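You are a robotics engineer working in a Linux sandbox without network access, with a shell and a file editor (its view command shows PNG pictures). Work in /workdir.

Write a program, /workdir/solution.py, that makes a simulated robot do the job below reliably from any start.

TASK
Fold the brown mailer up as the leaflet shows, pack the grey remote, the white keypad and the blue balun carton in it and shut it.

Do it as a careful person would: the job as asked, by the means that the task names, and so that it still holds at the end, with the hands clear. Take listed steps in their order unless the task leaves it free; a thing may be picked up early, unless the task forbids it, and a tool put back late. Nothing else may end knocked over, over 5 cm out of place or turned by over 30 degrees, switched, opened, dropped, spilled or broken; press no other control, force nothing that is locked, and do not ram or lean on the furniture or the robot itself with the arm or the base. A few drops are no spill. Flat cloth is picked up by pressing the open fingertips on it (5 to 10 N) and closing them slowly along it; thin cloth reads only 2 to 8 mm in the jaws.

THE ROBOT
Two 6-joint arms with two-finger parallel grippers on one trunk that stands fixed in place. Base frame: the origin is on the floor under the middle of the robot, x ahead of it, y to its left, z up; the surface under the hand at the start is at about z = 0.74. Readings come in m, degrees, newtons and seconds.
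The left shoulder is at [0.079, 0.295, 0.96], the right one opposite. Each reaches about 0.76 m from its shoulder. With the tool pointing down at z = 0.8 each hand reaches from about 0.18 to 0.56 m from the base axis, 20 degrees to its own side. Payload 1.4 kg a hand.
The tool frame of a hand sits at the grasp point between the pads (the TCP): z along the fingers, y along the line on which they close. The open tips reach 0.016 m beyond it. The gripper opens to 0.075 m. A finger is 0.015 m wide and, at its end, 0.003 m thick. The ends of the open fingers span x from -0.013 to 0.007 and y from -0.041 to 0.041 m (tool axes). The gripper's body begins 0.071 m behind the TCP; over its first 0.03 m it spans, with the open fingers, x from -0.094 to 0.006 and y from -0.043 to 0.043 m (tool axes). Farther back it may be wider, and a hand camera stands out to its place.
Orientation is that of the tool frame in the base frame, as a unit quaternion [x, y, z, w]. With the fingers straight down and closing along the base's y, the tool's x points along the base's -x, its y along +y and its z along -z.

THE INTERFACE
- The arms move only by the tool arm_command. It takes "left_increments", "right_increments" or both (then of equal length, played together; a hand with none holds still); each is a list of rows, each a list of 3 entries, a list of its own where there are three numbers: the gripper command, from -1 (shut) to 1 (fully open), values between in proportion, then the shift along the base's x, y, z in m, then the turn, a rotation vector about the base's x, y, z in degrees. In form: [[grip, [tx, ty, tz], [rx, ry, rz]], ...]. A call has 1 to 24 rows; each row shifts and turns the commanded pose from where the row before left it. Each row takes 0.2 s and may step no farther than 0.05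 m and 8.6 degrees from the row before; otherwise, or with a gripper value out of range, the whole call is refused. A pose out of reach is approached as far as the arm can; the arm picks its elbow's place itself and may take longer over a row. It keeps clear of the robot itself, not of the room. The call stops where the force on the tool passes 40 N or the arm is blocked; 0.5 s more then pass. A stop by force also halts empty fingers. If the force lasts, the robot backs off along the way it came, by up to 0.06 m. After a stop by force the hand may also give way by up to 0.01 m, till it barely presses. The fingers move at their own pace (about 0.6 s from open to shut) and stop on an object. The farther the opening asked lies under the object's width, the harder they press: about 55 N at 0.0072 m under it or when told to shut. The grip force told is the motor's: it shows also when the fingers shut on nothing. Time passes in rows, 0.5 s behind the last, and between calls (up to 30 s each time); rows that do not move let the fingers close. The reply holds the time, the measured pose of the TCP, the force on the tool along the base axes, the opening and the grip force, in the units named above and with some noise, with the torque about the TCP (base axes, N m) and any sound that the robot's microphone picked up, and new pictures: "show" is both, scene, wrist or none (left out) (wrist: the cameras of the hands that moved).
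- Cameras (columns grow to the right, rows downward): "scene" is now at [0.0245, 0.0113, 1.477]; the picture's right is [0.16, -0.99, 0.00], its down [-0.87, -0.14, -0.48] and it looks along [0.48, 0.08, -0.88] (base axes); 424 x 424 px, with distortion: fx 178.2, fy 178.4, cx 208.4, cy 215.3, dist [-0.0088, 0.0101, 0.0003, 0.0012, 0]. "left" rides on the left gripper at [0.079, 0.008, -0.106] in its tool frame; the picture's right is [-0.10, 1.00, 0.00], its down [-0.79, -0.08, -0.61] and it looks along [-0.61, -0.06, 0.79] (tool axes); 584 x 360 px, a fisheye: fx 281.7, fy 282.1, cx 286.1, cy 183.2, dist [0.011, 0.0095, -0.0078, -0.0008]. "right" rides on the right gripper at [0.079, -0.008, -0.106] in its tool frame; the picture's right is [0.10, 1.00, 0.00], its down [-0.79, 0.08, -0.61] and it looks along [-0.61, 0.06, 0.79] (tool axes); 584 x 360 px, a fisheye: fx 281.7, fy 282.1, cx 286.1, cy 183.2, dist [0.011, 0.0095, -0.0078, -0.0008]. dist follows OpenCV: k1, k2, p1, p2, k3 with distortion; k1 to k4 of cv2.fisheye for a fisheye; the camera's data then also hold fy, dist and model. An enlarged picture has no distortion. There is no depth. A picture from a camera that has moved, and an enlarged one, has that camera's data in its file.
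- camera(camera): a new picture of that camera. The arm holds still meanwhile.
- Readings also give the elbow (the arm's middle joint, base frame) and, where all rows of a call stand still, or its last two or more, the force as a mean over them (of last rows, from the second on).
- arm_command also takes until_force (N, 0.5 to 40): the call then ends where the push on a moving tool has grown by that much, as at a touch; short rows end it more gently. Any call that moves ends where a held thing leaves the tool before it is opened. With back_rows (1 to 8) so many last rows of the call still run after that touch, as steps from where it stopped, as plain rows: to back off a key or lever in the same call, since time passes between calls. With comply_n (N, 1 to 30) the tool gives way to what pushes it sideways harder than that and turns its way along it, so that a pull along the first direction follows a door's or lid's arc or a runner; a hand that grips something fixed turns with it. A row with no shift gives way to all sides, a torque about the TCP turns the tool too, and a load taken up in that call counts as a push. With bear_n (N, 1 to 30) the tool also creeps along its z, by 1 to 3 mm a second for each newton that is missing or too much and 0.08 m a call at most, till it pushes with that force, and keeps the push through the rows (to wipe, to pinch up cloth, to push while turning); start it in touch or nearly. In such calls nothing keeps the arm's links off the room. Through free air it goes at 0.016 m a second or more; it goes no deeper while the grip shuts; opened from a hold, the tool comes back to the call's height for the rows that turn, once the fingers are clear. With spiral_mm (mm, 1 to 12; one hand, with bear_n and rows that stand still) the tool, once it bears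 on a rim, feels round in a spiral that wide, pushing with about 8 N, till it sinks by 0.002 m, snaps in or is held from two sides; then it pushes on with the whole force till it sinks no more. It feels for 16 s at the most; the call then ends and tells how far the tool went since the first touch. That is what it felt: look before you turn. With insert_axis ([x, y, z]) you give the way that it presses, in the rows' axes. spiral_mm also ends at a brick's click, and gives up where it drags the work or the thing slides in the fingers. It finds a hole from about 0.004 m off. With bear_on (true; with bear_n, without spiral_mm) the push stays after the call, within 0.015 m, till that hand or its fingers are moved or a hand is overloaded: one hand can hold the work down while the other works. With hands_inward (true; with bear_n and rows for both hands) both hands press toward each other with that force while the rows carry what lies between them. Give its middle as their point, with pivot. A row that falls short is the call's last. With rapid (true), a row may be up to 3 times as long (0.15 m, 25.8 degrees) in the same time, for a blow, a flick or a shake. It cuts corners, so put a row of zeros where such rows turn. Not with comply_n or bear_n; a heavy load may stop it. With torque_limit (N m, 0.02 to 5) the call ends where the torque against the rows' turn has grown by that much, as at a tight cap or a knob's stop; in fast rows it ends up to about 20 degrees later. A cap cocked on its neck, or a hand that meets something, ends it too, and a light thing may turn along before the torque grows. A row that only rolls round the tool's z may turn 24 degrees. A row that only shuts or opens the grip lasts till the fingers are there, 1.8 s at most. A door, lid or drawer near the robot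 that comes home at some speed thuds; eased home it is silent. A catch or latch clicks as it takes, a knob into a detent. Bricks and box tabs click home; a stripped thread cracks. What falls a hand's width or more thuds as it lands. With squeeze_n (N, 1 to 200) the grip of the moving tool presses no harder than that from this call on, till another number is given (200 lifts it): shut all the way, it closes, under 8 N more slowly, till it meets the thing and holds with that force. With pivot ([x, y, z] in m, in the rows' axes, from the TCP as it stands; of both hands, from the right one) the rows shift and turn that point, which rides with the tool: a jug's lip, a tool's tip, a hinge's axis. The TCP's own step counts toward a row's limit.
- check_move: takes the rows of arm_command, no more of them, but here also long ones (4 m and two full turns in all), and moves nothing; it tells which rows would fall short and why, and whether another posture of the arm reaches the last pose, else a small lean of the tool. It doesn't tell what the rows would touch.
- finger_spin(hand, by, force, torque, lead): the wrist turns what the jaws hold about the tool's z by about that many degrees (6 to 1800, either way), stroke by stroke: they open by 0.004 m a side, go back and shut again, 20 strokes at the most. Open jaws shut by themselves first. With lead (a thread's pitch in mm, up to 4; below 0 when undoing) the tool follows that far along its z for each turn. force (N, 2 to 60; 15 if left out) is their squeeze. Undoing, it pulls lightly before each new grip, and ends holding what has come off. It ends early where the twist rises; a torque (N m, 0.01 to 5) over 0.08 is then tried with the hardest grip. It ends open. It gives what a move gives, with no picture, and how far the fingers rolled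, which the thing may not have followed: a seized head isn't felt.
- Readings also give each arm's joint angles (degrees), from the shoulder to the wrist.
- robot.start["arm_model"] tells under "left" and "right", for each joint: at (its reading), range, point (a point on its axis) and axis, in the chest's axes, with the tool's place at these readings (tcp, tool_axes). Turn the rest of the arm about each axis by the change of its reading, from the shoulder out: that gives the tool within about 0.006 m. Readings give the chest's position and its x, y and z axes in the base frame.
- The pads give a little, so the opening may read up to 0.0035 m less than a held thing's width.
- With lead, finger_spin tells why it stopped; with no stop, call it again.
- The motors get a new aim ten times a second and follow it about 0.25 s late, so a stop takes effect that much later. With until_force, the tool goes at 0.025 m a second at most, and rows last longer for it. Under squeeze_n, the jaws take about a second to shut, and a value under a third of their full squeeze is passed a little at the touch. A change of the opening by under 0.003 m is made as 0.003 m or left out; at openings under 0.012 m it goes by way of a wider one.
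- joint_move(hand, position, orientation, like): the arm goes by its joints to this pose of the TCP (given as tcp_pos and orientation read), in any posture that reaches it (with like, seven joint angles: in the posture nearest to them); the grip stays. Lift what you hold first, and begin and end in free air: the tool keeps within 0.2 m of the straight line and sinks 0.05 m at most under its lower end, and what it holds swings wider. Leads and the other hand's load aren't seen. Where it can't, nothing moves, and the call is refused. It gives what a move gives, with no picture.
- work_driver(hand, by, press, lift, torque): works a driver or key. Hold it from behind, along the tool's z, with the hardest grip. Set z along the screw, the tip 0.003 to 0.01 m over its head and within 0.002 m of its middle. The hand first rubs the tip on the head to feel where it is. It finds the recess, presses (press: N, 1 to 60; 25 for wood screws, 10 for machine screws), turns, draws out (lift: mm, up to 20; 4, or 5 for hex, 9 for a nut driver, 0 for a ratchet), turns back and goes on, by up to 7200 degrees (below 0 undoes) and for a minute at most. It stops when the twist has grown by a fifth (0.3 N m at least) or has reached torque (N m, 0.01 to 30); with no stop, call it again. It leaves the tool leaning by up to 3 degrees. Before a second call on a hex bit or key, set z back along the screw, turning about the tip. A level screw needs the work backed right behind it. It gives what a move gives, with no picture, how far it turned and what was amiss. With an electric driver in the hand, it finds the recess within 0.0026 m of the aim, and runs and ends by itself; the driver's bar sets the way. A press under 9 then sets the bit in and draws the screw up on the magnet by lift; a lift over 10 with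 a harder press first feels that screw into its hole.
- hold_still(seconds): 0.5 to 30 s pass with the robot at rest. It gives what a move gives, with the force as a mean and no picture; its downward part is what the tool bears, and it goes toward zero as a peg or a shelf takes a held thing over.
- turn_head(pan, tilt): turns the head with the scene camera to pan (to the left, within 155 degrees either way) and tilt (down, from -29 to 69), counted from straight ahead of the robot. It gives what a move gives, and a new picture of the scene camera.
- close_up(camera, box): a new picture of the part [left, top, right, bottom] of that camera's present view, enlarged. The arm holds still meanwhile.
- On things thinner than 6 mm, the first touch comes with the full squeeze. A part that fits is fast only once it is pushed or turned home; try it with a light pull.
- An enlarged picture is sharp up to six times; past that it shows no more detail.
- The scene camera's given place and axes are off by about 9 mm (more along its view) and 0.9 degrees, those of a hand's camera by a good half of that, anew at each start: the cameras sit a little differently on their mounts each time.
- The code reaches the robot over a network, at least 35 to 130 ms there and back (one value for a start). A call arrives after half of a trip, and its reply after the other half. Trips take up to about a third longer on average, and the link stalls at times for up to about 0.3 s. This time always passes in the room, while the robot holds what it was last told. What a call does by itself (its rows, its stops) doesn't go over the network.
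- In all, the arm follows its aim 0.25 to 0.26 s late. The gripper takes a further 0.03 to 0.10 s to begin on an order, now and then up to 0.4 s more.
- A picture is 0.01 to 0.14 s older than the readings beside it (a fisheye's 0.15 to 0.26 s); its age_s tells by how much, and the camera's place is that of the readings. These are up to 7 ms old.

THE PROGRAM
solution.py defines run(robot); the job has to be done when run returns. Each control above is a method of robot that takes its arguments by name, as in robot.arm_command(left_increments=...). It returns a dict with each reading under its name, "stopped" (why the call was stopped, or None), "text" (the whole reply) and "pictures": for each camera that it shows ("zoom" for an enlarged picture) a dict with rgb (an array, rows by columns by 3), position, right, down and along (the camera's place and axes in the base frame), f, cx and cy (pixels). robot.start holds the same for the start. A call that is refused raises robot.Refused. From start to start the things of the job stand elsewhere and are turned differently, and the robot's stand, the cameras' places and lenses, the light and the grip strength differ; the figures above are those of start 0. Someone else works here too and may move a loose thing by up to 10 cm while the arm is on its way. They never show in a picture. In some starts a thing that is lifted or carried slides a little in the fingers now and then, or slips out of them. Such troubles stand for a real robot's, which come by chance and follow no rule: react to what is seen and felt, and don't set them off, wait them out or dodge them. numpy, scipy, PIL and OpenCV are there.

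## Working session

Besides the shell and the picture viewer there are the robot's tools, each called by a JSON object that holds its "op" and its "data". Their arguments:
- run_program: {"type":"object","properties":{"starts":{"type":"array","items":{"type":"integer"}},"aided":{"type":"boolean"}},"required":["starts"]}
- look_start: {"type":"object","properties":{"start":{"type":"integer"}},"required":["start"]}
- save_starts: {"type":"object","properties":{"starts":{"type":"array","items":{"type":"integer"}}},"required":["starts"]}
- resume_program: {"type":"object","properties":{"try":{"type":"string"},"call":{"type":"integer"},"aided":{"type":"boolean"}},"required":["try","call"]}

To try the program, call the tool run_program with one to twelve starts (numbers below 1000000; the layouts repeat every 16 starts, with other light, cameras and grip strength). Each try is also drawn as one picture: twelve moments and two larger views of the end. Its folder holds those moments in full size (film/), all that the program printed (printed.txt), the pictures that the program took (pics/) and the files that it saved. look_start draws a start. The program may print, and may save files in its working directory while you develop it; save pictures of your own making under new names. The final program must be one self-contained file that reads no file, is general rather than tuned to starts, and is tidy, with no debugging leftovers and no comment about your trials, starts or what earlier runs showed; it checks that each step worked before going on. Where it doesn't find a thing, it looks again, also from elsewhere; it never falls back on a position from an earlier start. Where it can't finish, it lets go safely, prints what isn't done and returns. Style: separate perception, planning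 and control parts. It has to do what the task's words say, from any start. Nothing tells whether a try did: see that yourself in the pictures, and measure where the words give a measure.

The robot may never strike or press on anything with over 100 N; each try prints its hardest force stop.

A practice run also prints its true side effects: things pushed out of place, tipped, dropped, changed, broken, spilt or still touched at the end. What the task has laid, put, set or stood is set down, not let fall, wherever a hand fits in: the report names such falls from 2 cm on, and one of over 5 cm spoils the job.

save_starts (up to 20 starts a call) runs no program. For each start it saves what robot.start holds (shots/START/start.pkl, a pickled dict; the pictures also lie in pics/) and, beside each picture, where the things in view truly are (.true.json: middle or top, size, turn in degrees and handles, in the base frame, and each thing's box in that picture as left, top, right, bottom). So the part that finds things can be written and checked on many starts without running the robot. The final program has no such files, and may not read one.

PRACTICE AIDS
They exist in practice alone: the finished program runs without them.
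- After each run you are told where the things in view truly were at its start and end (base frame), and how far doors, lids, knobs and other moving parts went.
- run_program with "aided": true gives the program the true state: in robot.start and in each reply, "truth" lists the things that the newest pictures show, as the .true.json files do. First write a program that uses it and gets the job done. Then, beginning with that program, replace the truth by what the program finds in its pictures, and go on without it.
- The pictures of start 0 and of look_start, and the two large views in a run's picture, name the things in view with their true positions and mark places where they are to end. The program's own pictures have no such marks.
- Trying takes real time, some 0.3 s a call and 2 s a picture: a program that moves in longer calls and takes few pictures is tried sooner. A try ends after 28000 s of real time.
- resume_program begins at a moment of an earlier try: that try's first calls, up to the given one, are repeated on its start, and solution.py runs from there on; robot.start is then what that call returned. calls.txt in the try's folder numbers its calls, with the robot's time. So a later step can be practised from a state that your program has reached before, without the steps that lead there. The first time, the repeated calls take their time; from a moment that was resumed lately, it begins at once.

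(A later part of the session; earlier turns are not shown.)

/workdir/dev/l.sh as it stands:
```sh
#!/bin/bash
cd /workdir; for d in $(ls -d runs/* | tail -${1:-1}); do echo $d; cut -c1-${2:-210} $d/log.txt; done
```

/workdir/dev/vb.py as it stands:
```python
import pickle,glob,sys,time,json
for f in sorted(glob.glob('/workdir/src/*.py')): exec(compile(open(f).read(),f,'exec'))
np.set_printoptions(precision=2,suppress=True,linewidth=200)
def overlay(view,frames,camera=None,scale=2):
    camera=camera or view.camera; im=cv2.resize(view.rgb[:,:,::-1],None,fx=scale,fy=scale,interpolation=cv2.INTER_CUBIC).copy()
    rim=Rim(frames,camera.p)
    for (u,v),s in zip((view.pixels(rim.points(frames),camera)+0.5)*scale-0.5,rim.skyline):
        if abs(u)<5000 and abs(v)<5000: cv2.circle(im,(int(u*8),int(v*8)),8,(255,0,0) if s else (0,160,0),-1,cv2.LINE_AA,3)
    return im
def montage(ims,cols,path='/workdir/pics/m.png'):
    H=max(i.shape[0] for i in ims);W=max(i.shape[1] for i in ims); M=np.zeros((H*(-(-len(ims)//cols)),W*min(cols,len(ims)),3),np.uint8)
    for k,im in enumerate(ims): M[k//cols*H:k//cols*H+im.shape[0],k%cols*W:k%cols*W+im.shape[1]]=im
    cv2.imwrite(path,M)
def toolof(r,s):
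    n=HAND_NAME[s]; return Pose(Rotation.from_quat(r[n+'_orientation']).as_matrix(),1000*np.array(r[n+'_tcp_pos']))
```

{"op": "resume_program", "data": {"try": "051_start8", "call": 1, "aided": true}}

```text
start 8: the program ran to its end; ended at 143 s after 89 calls; force stops 0; side effects: none; picture: runs/056_start8/film.png
truly, at the start (base frame, m): brown mailer middle [0.404, -0.056, 0.741], turned -81.0 degrees; grey remote middle [0.433, 0.285, 0.748], turned -63.0 degrees; brown mailer inside top [0.408, -0.055, 0.743], turned -81.0 degrees; white keypad middle [0.31, -0.368, 0.748], turned 151.0 degrees; blue balun carton middle [0.486, -0.356, 0.748], turned 136.0 degrees; brown mailer left front ear middle [0.298, 0.049, 0.741], turned to -0.0 degrees (shut 90.0, open 0.0); brown mailer right front ear middle [0.334, -0.188, 0.741], turned to -0.0 degrees (shut 90.0, open 0.0); brown mailer left outer wall middle [0.384, 0.075, 0.741], turned to -0.0 degrees (shut 90.0, open 0.0); brown mailer left wall top middle [0.378, 0.111, 0.741], turned to 0.0 degrees (shut 90.0, open 0.0); brown mailer front wall middle [0.315, -0.069, 0.741], turned to 0.0 degrees (shut 90.0, open 0.0); brown mailer right wall top middle [0.429, -0.223, 0.741], turned to 0.0 degrees (shut 90.0, open 0.0); brown mailer right inner wall middle [0.435, -0.259, 0.741], turned to 0.0 degrees (shut 90.0, open 0.0); brown mailer left inner wall middle [0.372, 0.147, 0.741], turned to 0.0 degrees (shut 90.0, open 0.0); brown mailer right outer wall middle [0.424, -0.186, 0.741], turned to -0.0 degrees (shut 90.0, open 0.0); brown mailer left back ear middle [0.473, 0.076, 0.741], turned to 0.0 degrees (shut 90.0, open 0.0); brown mailer right back ear middle [0.509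, -0.161, 0.741], turned to 0.0 degrees (shut 90.0, open 0.0)
truly, at the end (base frame, m): brown mailer middle [0.404, -0.056, 0.741], turned -81.0 degrees; grey remote middle [0.433, 0.285, 0.748], turned -63.0 degrees; brown mailer inside top [0.408, -0.055, 0.743], turned -81.0 degrees; white keypad middle [0.31, -0.368, 0.748], turned 151.0 degrees; blue balun carton middle [0.486, -0.356, 0.748], turned 136.0 degrees; brown mailer right outer wall middle [0.424, -0.186, 0.741], turned to -0.0 degrees (shut 90.0, open 0.0); brown mailer right wall top middle [0.429, -0.223, 0.741], turned to 0.0 degrees (shut 90.0, open 0.0); brown mailer right front ear middle [0.334, -0.188, 0.741], turned to -0.0 degrees (shut 90.0, open 0.0); brown mailer right inner wall middle [0.435, -0.259, 0.741], turned to 0.0 degrees (shut 90.0, open 0.0); brown mailer left inner wall middle [0.372, 0.147, 0.741], turned to 0.0 degrees (shut 90.0, open 0.0); brown mailer left wall top middle [0.378, 0.111, 0.741], turned to 0.0 degrees (shut 90.0, open 0.0); brown mailer left back ear middle [0.473, 0.076, 0.741], turned to 0.0 degrees (shut 90.0, open 0.0); brown mailer right back ear middle [0.509, -0.161, 0.741], turned to 0.0 degrees (shut 90.0, open 0.0); brown mailer left outer wall middle [0.384, 0.075, 0.741], turned to -0.0 degrees (shut 90.0, open 0.0); brown mailer left lid wing middle [0.563, 0.082, 0.741], turned to 0.0 degrees (shut 90.0, open 0.0); brown mailer front wall middle [0.315, -0.069, 0.741], turned to 0.0 degrees (shut 90.0, open 0.0)
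truly, parts that move: brown mailer left front ear turns from 90 (shut) to 0 (open) degrees: -0 at the start, -0 to -0 on the way, -0 at the end; brown mailer right front ear turns from 90 (shut) to 0 (open) degrees: -0 at the start, -0 to -0 on the way, -0 at the end; brown mailer left outer wall turns from 90 (shut) to 0 (open) degrees: -0 at the start, -0 to -0 on the way, -0 at the end; brown mailer left wall top turns from 90 (shut) to 0 (open) degrees: 0 at the start, 0 to 0 on the way, 0 at the end; brown mailer front wall turns from 90 (shut) to 0 (open) degrees: 0 at the start, 0 to 0 on the way, 0 at the end; brown mailer right wall top turns from 90 (shut) to 0 (open) degrees: 0 at the start, 0 to 0 on the way, 0 at the end; brown mailer right inner wall turns from 90 (shut) to 0 (open) degrees: 0 at the start, 0 to 0 on the way, 0 at the end; brown mailer left inner wall turns from 90 (shut) to 0 (open) degrees: 0 at the start, 0 to 0 on the way, 0 at the end
```

```bash
cd /workdir; dev/l.sh 1 200; d=$(ls -d runs/* | tail -1); sed -i "s#runs/055_start8#$d#" dev/v9.py; python3 dev/v9.py
```

```text
runs/056_start8
settling [0.17 0.28 0.39 1.3  1.04 1.18]
1 1 std 0.12 -> 0.10 db 0.05 [-0.05  0.  ]
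1 2 std 0.30 -> 0.17 db 0.25 [-0.04 -0.04]
1 3 std 0.32 -> 0.26 db 0.20 [-0.79 -0.3 ]
1 4 std 0.66 -> 0.25 db 0.60 [-0.12 -0.32]
1 5 std 0.51 -> 0.15 db 0.45 [ 0.01 -0.88]
1 6 std 0.51 -> 0.16 db 0.50 [-0.04  1.22]
settling [0.15 0.24 0.38 1.37 1.39 0.9 ]
-1 1 std 0.13 -> 0.12 db 0.05 [-0.07  0.  ]
-1 2 std 0.29 -> 0.18 db 0.20 [0.53 0.14]
-1 3 std 0.33 -> 0.31 db 0.10 [-1.12 -0.38]
-1 4 std 0.59 -> 0.28 db 0.55 [0.15 0.09]
-1 5 std 0.47 -> 0.13 db 0.45 [-0.09 -0.75]
-1 6 std 0.48 -> 0.16 db 0.45 [-0.05  2.26]
```

```bash
cd /workdir; ls; ls src dev runs | head -120; wc -l src/*.py dev/*.py
```

```text
__pycache__
dev
pics
runs
shots
solution.py
src
start0
dev:
cal48.pkl
cal49.pkl
cal8.py
dq-1.npy
dq1.npy
e1.py
e2.py
e3.py
e4.py
e5.py
e6.py
e7.py
exp.py
g1.py
kin.py
l.sh
lib0.py
mk.sh
model0.py
mont.py
off.py
rec.py
t1.py
t2.py
t3.py
t4.py
t5.py
t6.py
t7.py
util.py
v1.py
v2.py
v3.py
v4.py
v5.py
v6.py
v7.py
v8.py
v9.py
vb.py
x1.py
x2.py
x3.py
x4.py
x5.py
x6.py
x7.py
xh.py

runs:
002_start1
003_start0
004_start0
005_start0
006_start0
007_start5
008_start5
009_start5
010_start9
011_start9
012_start5
013_start9
014_start5
015_start5
016_start5
017_start5
018_start9
019_start9
020_start9
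021_start5
021_start9
022_start9
023_start5
024_start5
025_start5
026_start5
027_start5
028_start8
029_start8
030_start8
031_start8
032_start8
033_start8
034_start8
035_start8
036_start8
037_start8
038_start8
039_start8
040_start8
041_start8
042_start8
043_start8
044_start8
045_start8
046_start8
047_start8
048_start8
051_start8
052_start8
053_start8
054_start8
055_start8
056_start8

src:
a_geom.py
b_model.py
c1_vision.py
c2_calibration.py
d_control.py
   209 src/a_geom.py
    56 src/b_model.py
   172 src/c1_vision.py
    55 src/c2_calibration.py
   115 src/d_control.py
     1 dev/cal8.py
    26 dev/e1.py
    24 dev/e2.py
    17 dev/e3.py
    21 dev/e4.py
    17 dev/e5.py
    20 dev/e6.py
    18 dev/e7.py
    14 dev/exp.py
    38 dev/g1.py
    29 dev/kin.py
    69 dev/lib0.py
    39 dev/model0.py
    20 dev/mont.py
    95 dev/off.py
    45 dev/rec.py
    14 dev/t1.py
    20 dev/t2.py
    20 dev/t3.py
    27 dev/t4.py
    17 dev/t5.py
    17 dev/t6.py
    24 dev/t7.py
    26 dev/util.py
    12 dev/v1.py
     8 dev/v2.py
    31 dev/v3.py
    11 dev/v4.py
    31 dev/v5.py
    12 dev/v6.py
    21 dev/v7.py
    17 dev/v8.py
    24 dev/v9.py
    15 dev/vb.py
    39 dev/x1.py
    21 dev/x2.py
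    11 dev/x3.py
    19 dev/x4.py
     4 dev/x5.py
    10 dev/x6.py
    10 dev/x7.py
   256 dev/xh.py
  1817 total
```

```bash
cd /workdir; cat src/a_geom.py src/b_model.py src/d_control.py
```

```text
import cv2
import numpy as np
from scipy.spatial import ConvexHull
from scipy.spatial.transform import Rotation

# ---------------------------------------------------------------------------
# Geometry. Lengths are millimetres and angles degrees throughout.
# ---------------------------------------------------------------------------

SIDES = (1, -1)
HAND_NAME = {1: 'right', -1: 'left'}
UP = np.array([0.0, 0.0, 1.0])
TABLE_Z = 740.0


def sin(a):
    return np.sin(np.radians(a))


def cos(a):
    return np.cos(np.radians(a))


def atan2(y, x):
    return np.degrees(np.arctan2(y, x))


def wrap(a, period=360.0):
    return (a + period / 2) % period - period / 2


def vec(*xs):
    return np.array(xs, float)


def norm(v):
    return float(np.linalg.norm(v))


def unit(v):
    return np.asarray(v, float) / norm(v)


def turn(rotation_vector):
    return cv2.Rodrigues(np.radians(np.asarray(rotation_vector, float)))[0]


def turn_z(a):
    return turn((0, 0, a))


def turn_vector(matrix):
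    return Rotation.from_matrix(matrix).as_rotvec(degrees=True)


class Pose:
    """A rigid placement: rotation R and position p."""

    def __init__(self, R=None, p=(0, 0, 0)):
        self.R = np.eye(3) if R is None else R
        self.p = np.array(p, float)

    def __matmul__(self, other):
        return Pose(self.R @ other.R, self.R @ other.p + self.p)

    def __call__(self, points):
        return np.asarray(points, float) @ self.R.T + self.p

    def inverse(self):
        return Pose(self.R.T, -self.R.T @ self.p)

    def shifted(self, offset):
        return Pose(self.R, self.p + offset)

    @property
    def yaw(self):
        return atan2(self.R[1, 0], self.R[0, 0])


def nudged(pose, change):
    """A pose shifted and turned in its own axes."""
    return pose @ Pose(turn(change[3:6]), change[:3])


def flat_pose(x, y, yaw, z=TABLE_Z):
    return Pose(turn_z(yaw), (x, y, z))


def pointing(azimuth, tilt, roll=0.0):
    """Tool axes with the fingers leaning by tilt toward azimuth; at roll 0 the camera trails."""
    z = vec(cos(azimuth) * sin(tilt), sin(azimuth) * sin(tilt), -cos(tilt))
    x = vec(-cos(azimuth) * cos(tilt), -sin(azimuth) * cos(tilt), -sin(tilt))
    return np.column_stack([x, np.cross(z, x), z]) @ turn_z(roll)


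# ---------------------------------------------------------------------------
# The arms
# ---------------------------------------------------------------------------

JOINT_RANGE = np.array([[-148, 173], [-88, 118], [2, 175], [-88, 88], [2, 178], [-118, 118]], float)
UPPER_ARM, FOREARM, FOREARM_KINK, WRIST_LINK = 264.0, 252.3, 13.76, 73.7
WRIST_IN_TOOL = vec(-44.0, 0.0, -166.4)
TIP = 16.0
OPEN = 75.0


def shoulder(side):
    return vec(60.0, -300.0 * side, 960.0)


def joints_for(side, tool):
    """Joint angles that reach a tool pose, or point at it where the arm is too short."""
    reach = tool(WRIST_IN_TOOL) - shoulder(side)
    heading = atan2(reach[1], reach[0])
    out, across = vec(cos(heading), sin(heading), 0), vec(-sin(heading), cos(heading), 0)
    x, z = tool.R[:, 0], tool.R[:, 2]
    pitch = atan2(z @ out, z[2]) % 360
    link = out * sin(pitch) + UP * cos(pitch)
    reach = reach - WRIST_LINK * link
    r, h = reach @ out - 20.0, reach[2]
    c = (r * r + h * h - UPPER_ARM ** 2 - FOREARM ** 2) / (2 * UPPER_ARM * FOREARM)
    bend = np.degrees(np.arccos(np.clip(c, -1, 1)))
    q2 = atan2(r, h) - atan2(FOREARM * sin(bend), UPPER_ARM + FOREARM * cos(bend))
    q3 = bend + FOREARM_KINK
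    x0 = np.cross(across, link)
    return vec(side * heading, q2, q3, pitch - q2 - q3, 90 - side * np.degrees(np.arcsin(z @ across)),
               side * atan2(np.cross(x0, x) @ z, x0 @ x))


def arm_shape(side, q):
    """Tool pose and the chain (shoulder, elbow, forearm end, wrist) for joint angles q."""
    heading, pitch = side * q[0], q[1] + q[2] + q[3]
    out, across = vec(cos(heading), sin(heading), 0), vec(-sin(heading), cos(heading), 0)
    chain = [shoulder(side) + 20.0 * out]
    for length, a in ((UPPER_ARM, q[1]), (FOREARM, q[1] + q[2] - FOREARM_KINK), (WRIST_LINK, pitch)):
        chain.append(chain[-1] + length * (out * sin(a) + UP * cos(a)))
    link = out * sin(pitch) + UP * cos(pitch)
    swing = side * (90 - q[4])
    z, x = link * cos(swing) + across * sin(swing), np.cross(across, link)
    R = np.column_stack([x, np.cross(z, x), z]) @ turn_z(side * q[5])
    return Pose(R, chain[-1] - R @ WRIST_IN_TOOL), np.array(chain)


def joint_margin(side, tool):
    """Degrees left to the nearest joint limit; a nearly straight elbow counts as a limit."""
    q = joints_for(side, tool)
    return min(np.minimum(q - JOINT_RANGE[:, 0], JOINT_RANGE[:, 1] - q).min(), q[2] - FOREARM_KINK - 12)


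JOINT_GIVE = np.degrees(1 / vec(350, 400, 550, 35, 17, 11))
HAND_SAG = vec(0, -0.05, -0.03, -0.5, -0.85, -0.2)
HAND_MIDDLE = vec(-25, 0, -120)


def joint_torques(side, q, point, force):
    """Torques (N m) with which the joints press a point of the tool with a force (N)."""
    tool, chain = arm_shape(side, q)
    across = vec(-sin(side * q[0]), cos(side * q[0]), 0)
    axes = [side * UP, across, across, across, side * np.cross(across, unit(chain[3] - chain[2])), side * tool.R[:, 2]]
    origins = np.array([shoulder(side), *chain, chain[3]])
    return np.cross(axes, tool(point) - origins) @ np.asarray(force, float) / 1000


def bent(side, tool, change):
    """A tool pose after its joints have turned by change(joint angles)."""
    q = joints_for(side, tool)
    before, after = arm_shape(side, q)[0], arm_shape(side, q + change(q))[0]
    return Pose(after.R @ before.R.T @ tool.R, tool.p + after.p - before.p)


def leaning(side, tool, force, point=(0, 0, TIP)):
    """The pose to command so that a point of the tool, blocked where it is, presses with this force (N)."""
    return bent(side, tool, lambda q: JOINT_GIVE * joint_torques(side, q, point, force))


class ArmErrors:
    """How an arm differs from its readings: offsets of its joints, sag of its wrist and the set of its shoulder."""

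    def __init__(self, side, offsets=np.zeros(6), stand=Pose()):
        self.side, self.offsets, self.stand = side, offsets, stand

    def _joints(self, q):
        return self.offsets + HAND_SAG * joint_torques(self.side, q, HAND_MIDDLE, 9.81 * UP)

    def true(self, read):
        return self.stand @ bent(self.side, read, self._joints)

    def read(self, true):
        return bent(self.side, self.stand.inverse() @ true, lambda q: -self._joints(q - self._joints(q)))


HAND_BALLS = np.array([(0, 0, 0, 19), (-80, -35, -80, 17), (-80, 35, -80, 17), (-10, -35, -80, 25), (-10, 35, -80, 25),
                       (82, 0, -120, 30), (-44, 0, -166, 42)], float)


def arm_balls(side, tool):
    """Balls (middle and radius) that cover a hand and its forearm."""
    chain = arm_shape(side, joints_for(side, tool))[1]
    forearm = [(*(chain[2] + t * (chain[1] - chain[2])), 42) for t in (0, 0.25, 0.5, 0.75, 1)]
    return np.vstack([np.column_stack([tool(HAND_BALLS[:, :3]), HAND_BALLS[:, 3]]), forearm])


def body_clearance(side, tool):
    """Room between a hand and the robot's own plate and shoulders."""
    x, y, z, radius = arm_balls(side, tool)[:-3].T
    plate = np.stack([x - 170, z - 868], -1)
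    plate = np.linalg.norm(np.maximum(plate, 0), axis=-1) + np.minimum(plate.max(-1), 0)
    shoulders = np.linalg.norm([x - 15, np.abs(y) - 300, np.maximum(z - 950, 0)], axis=0) - 111
    return (np.minimum(plate, shoulders) - radius).min()


# ---------------------------------------------------------------------------
# The mailer. Its frame lies on the table under the middle of its floor: x to the right, y toward the lid.
# Every panel is given where it lies in the flat blank; a fold is 0 when flat and 90 when the mailer is shut.
# ---------------------------------------------------------------------------

CARD = 3.0
HALF_WIDTH, HALF_DEPTH, WALL_HEIGHT = 98.3, 56.5, 67.0


def arc(x, y, radius, angles):
    return [(x + radius * cos(a), y + radius * sin(a)) for a in angles]


def mirrored(points):
    return [(-x, y) for x, y in reversed(points)]


def make_panels():
    """name: (parent, point on the crease, axis of the fold, anticlockwise outline)."""
    middle = {
        'floor': (None, 0, [(98.3, -56.5), (98.3, 56.5)]),
        'front': ('floor', -56.5, arc(0, -123, 11, (80, 50, 25, 0)) + [(94.8, -123), (94.8, -56.5)]),
        'back': ('floor', 56.5, [(94.8, 56.5), (94.8, 123.4)]),
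        'lid': ('back', 123.4, [(87.1, 123.4), (87.1, 232.8)]),
        'tuck': ('lid', 232.8, [(82.3, 232.8)] + arc(62.3, 273.8, 20, (0, 22, 45, 68, 90)))}
    right = {
        'front ear': ('front', 94.8, [(94.8, -121), (121, -120), (146.5, -107), (146.5, -63), (143, -59.5), (94.8, -59.5)]),
        'back ear': ('back', 94.8, [(94.8, 59.5), (143, 59.5), (146.5, 63), (146.5, 107), (121, 120), (94.8, 121)]),
        'wing': ('lid', 87.1, [(87.1, 126.5), (100, 128.5), (113, 135.5), (128, 151), (144.5, 174), (144.5, 208), (87.1, 227)]),
        'outer': ('floor', 98.3, [(98.3, -57.5), (165.3, -57.5), (165.3, 57.5), (98.3, 57.5)]),
        'top': ('outer', 165.3, [(165.3, -53.6), (172.2, -53.6), (172.2, 53.6), (165.3, 53.6)]),
        'inner': ('top', 172.2, [(172.2, -53.6), (237, -50.7), (237, 50.7), (172.2, 53.6)])}
    panels = {name: (parent, vec(0, y, CARD / 2), vec(np.sign(y), 0, 0), np.array(half + mirrored(half)))
              for name, (parent, y, half) in middle.items()}
    for side in SIDES:
        for name, (parent, x, outline) in right.items():
            panels[name, side] = ((parent, side) if parent in right else parent, vec(side * x, 0, CARD / 2), vec(0, -side, 0),
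                                  np.array(outline if side > 0 else mirrored(outline)))
    return panels


PANELS = make_panels()


def panel_frames(place, folds):
    """Where each panel is when the floor lies at place and the creases are folded so far."""
    frames = {}
    for name, (parent, crease, axis, _) in PANELS.items():
        if parent is None:
            frames[name] = place
        else:
            R = turn(axis * folds.get(name, 0.0))
            frames[name] = frames[parent] @ Pose(R, crease - R @ crease)
    return frames


# ---------------------------------------------------------------------------
# Control
# ---------------------------------------------------------------------------

ROW_TIME, ROWS_PER_CALL, ROW_TURN = 0.2, 24, 8.0
FAST, SLOW, CREEP = 200.0, 60.0, 25.0


class Setback(Exception):
    """A step did not go as planned."""


class Arms:
    """Drives both arms. Free moves start from the measured pose, so the sag of the soft joints does not add up."""

    def __init__(self, robot):
        self.robot = robot
        self.reading = robot.start
        self.errors = {s: ArmErrors(s) for s in SIDES}
        self.aim = {s: self.tool(s) for s in SIDES}
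        self.opening = {s: self.gap(s) for s in SIDES}

    def read_tool(self, side):
        name = HAND_NAME[side]
        return Pose(Rotation.from_quat(self.reading[name + '_orientation']).as_matrix(),
                    1000 * np.array(self.reading[name + '_tcp_pos']))

    def tool(self, side):
        return self.errors[side].true(self.read_tool(side))

    def gap(self, side):
        return 1000 * self.reading[HAND_NAME[side] + '_finger_gap']

    def force(self, side):
        return np.array(self.reading[HAND_NAME[side] + '_ft_force'])

    def wait(self, seconds):
        self.reading = self.robot.hold_still(seconds=seconds)

    def _between(self, side, a, b, speed):
        """Poses from a to b, one a row. Wide turns follow the joints, so that they stay within range."""
        swing = turn_vector(b.R @ a.R.T)
        qa, qb = joints_for(side, a), joints_for(side, b)
        by_joints = norm(swing) > 30
        n = max(1, int(np.ceil(max(norm(b.p - a.p) / (speed * ROW_TIME), norm(swing) / ROW_TURN) - 1e-6)))
        while True:
            steps = np.arange(1, n + 1) / n
            turns = [arm_shape(side, qa + t * (qb - qa))[0].R if by_joints else turn(t * swing) @ a.R for t in steps]
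            turns[-1] = b.R
            if all(norm(turn_vector(v @ u.T)) <= ROW_TURN + 0.2 for u, v in zip([a.R] + turns, turns)):
                return [Pose(R, a.p + t * (b.p - a.p)) for R, t in zip(turns, steps)]
            n += 1

    def _rows(self, side, path, speed):
        """Rows for a path of poses; a plain number in it sets the opening from there on."""
        poses, openings, at, opening = [], [], self.aim[side], self.opening[side]
        for item in path:
            if isinstance(item, Pose):
                leg = self._between(side, at, item, speed)
                poses, openings, at = poses + leg, openings + [opening] * len(leg), item
            else:
                opening = float(item)
        if not poses or openings[-1] != opening:
            poses, openings = poses + [at], openings + [opening]
        read = [self.errors[side].read(pose) for pose in [self.aim[side]] + poses]
        self.aim[side], self.opening[side] = poses[-1], opening
        return [[2 * opening / OPEN - 1, ((b.p - a.p) / 1000).tolist(), turn_vector(b.R @ a.R.T).tolist()]
                for a, b, opening in zip(read, read[1:], openings)]

    def follow_both(self, paths, speed=SLOW, **options):
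        """Goes on from the last aim, which keeps a preload. True where the paths ran to their end."""
        rows = {s: self._rows(s, path, speed) for s, path in paths.items()}
        length = max(len(r) for r in rows.values())
        for r in rows.values():
            r += [[r[-1][0], [0, 0, 0], [0, 0, 0]]] * (length - len(r))
        for first in range(0, length, ROWS_PER_CALL):
            part = {HAND_NAME[s] + '_increments': r[first:first + ROWS_PER_CALL] for s, r in rows.items()}
            self.reading = self.robot.arm_command(show='none', **part, **options)
            if self.reading['stopped'] or any('out of reach' in key for key in self.reading):
                for side in rows:
                    self.aim[side] = self.tool(side)
                return False
        return True

    def follow(self, side, *path, **options):
        return self.follow_both({side: path}, **options)

    def shift(self, side, offset, **options):
        return self.follow(side, self.aim[side].shifted(offset), **options)

    def move_both(self, paths, speed=FAST, **options):
        for side in paths:
            self.aim[side] = self.tool(side)
        return self.follow_both(paths, speed, **options)

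    def move(self, side, *path, **options):
        return self.move_both({side: path}, **options)

    def settle(self, side, tolerance=1.5, tries=3):
        """Corrects a free hand until it reads what it aims at."""
        goal = self.aim[side]
        for _ in range(tries):
            if norm(goal.p - self.tool(side).p) > tolerance:
                self.move(side, goal)
        self.aim[side] = goal

    def touch(self, side, depth, force=6):
        """Lowers the hand until it meets something."""
        return not self.shift(side, -UP * depth, speed=CREEP, until_force=force)

    def bear(self, side, force):
        """Presses along the fingers and keeps pressing while the other hand works."""
        self.follow(side, *[self.aim[side]] * 6, bear_n=force, bear_on=True)
```

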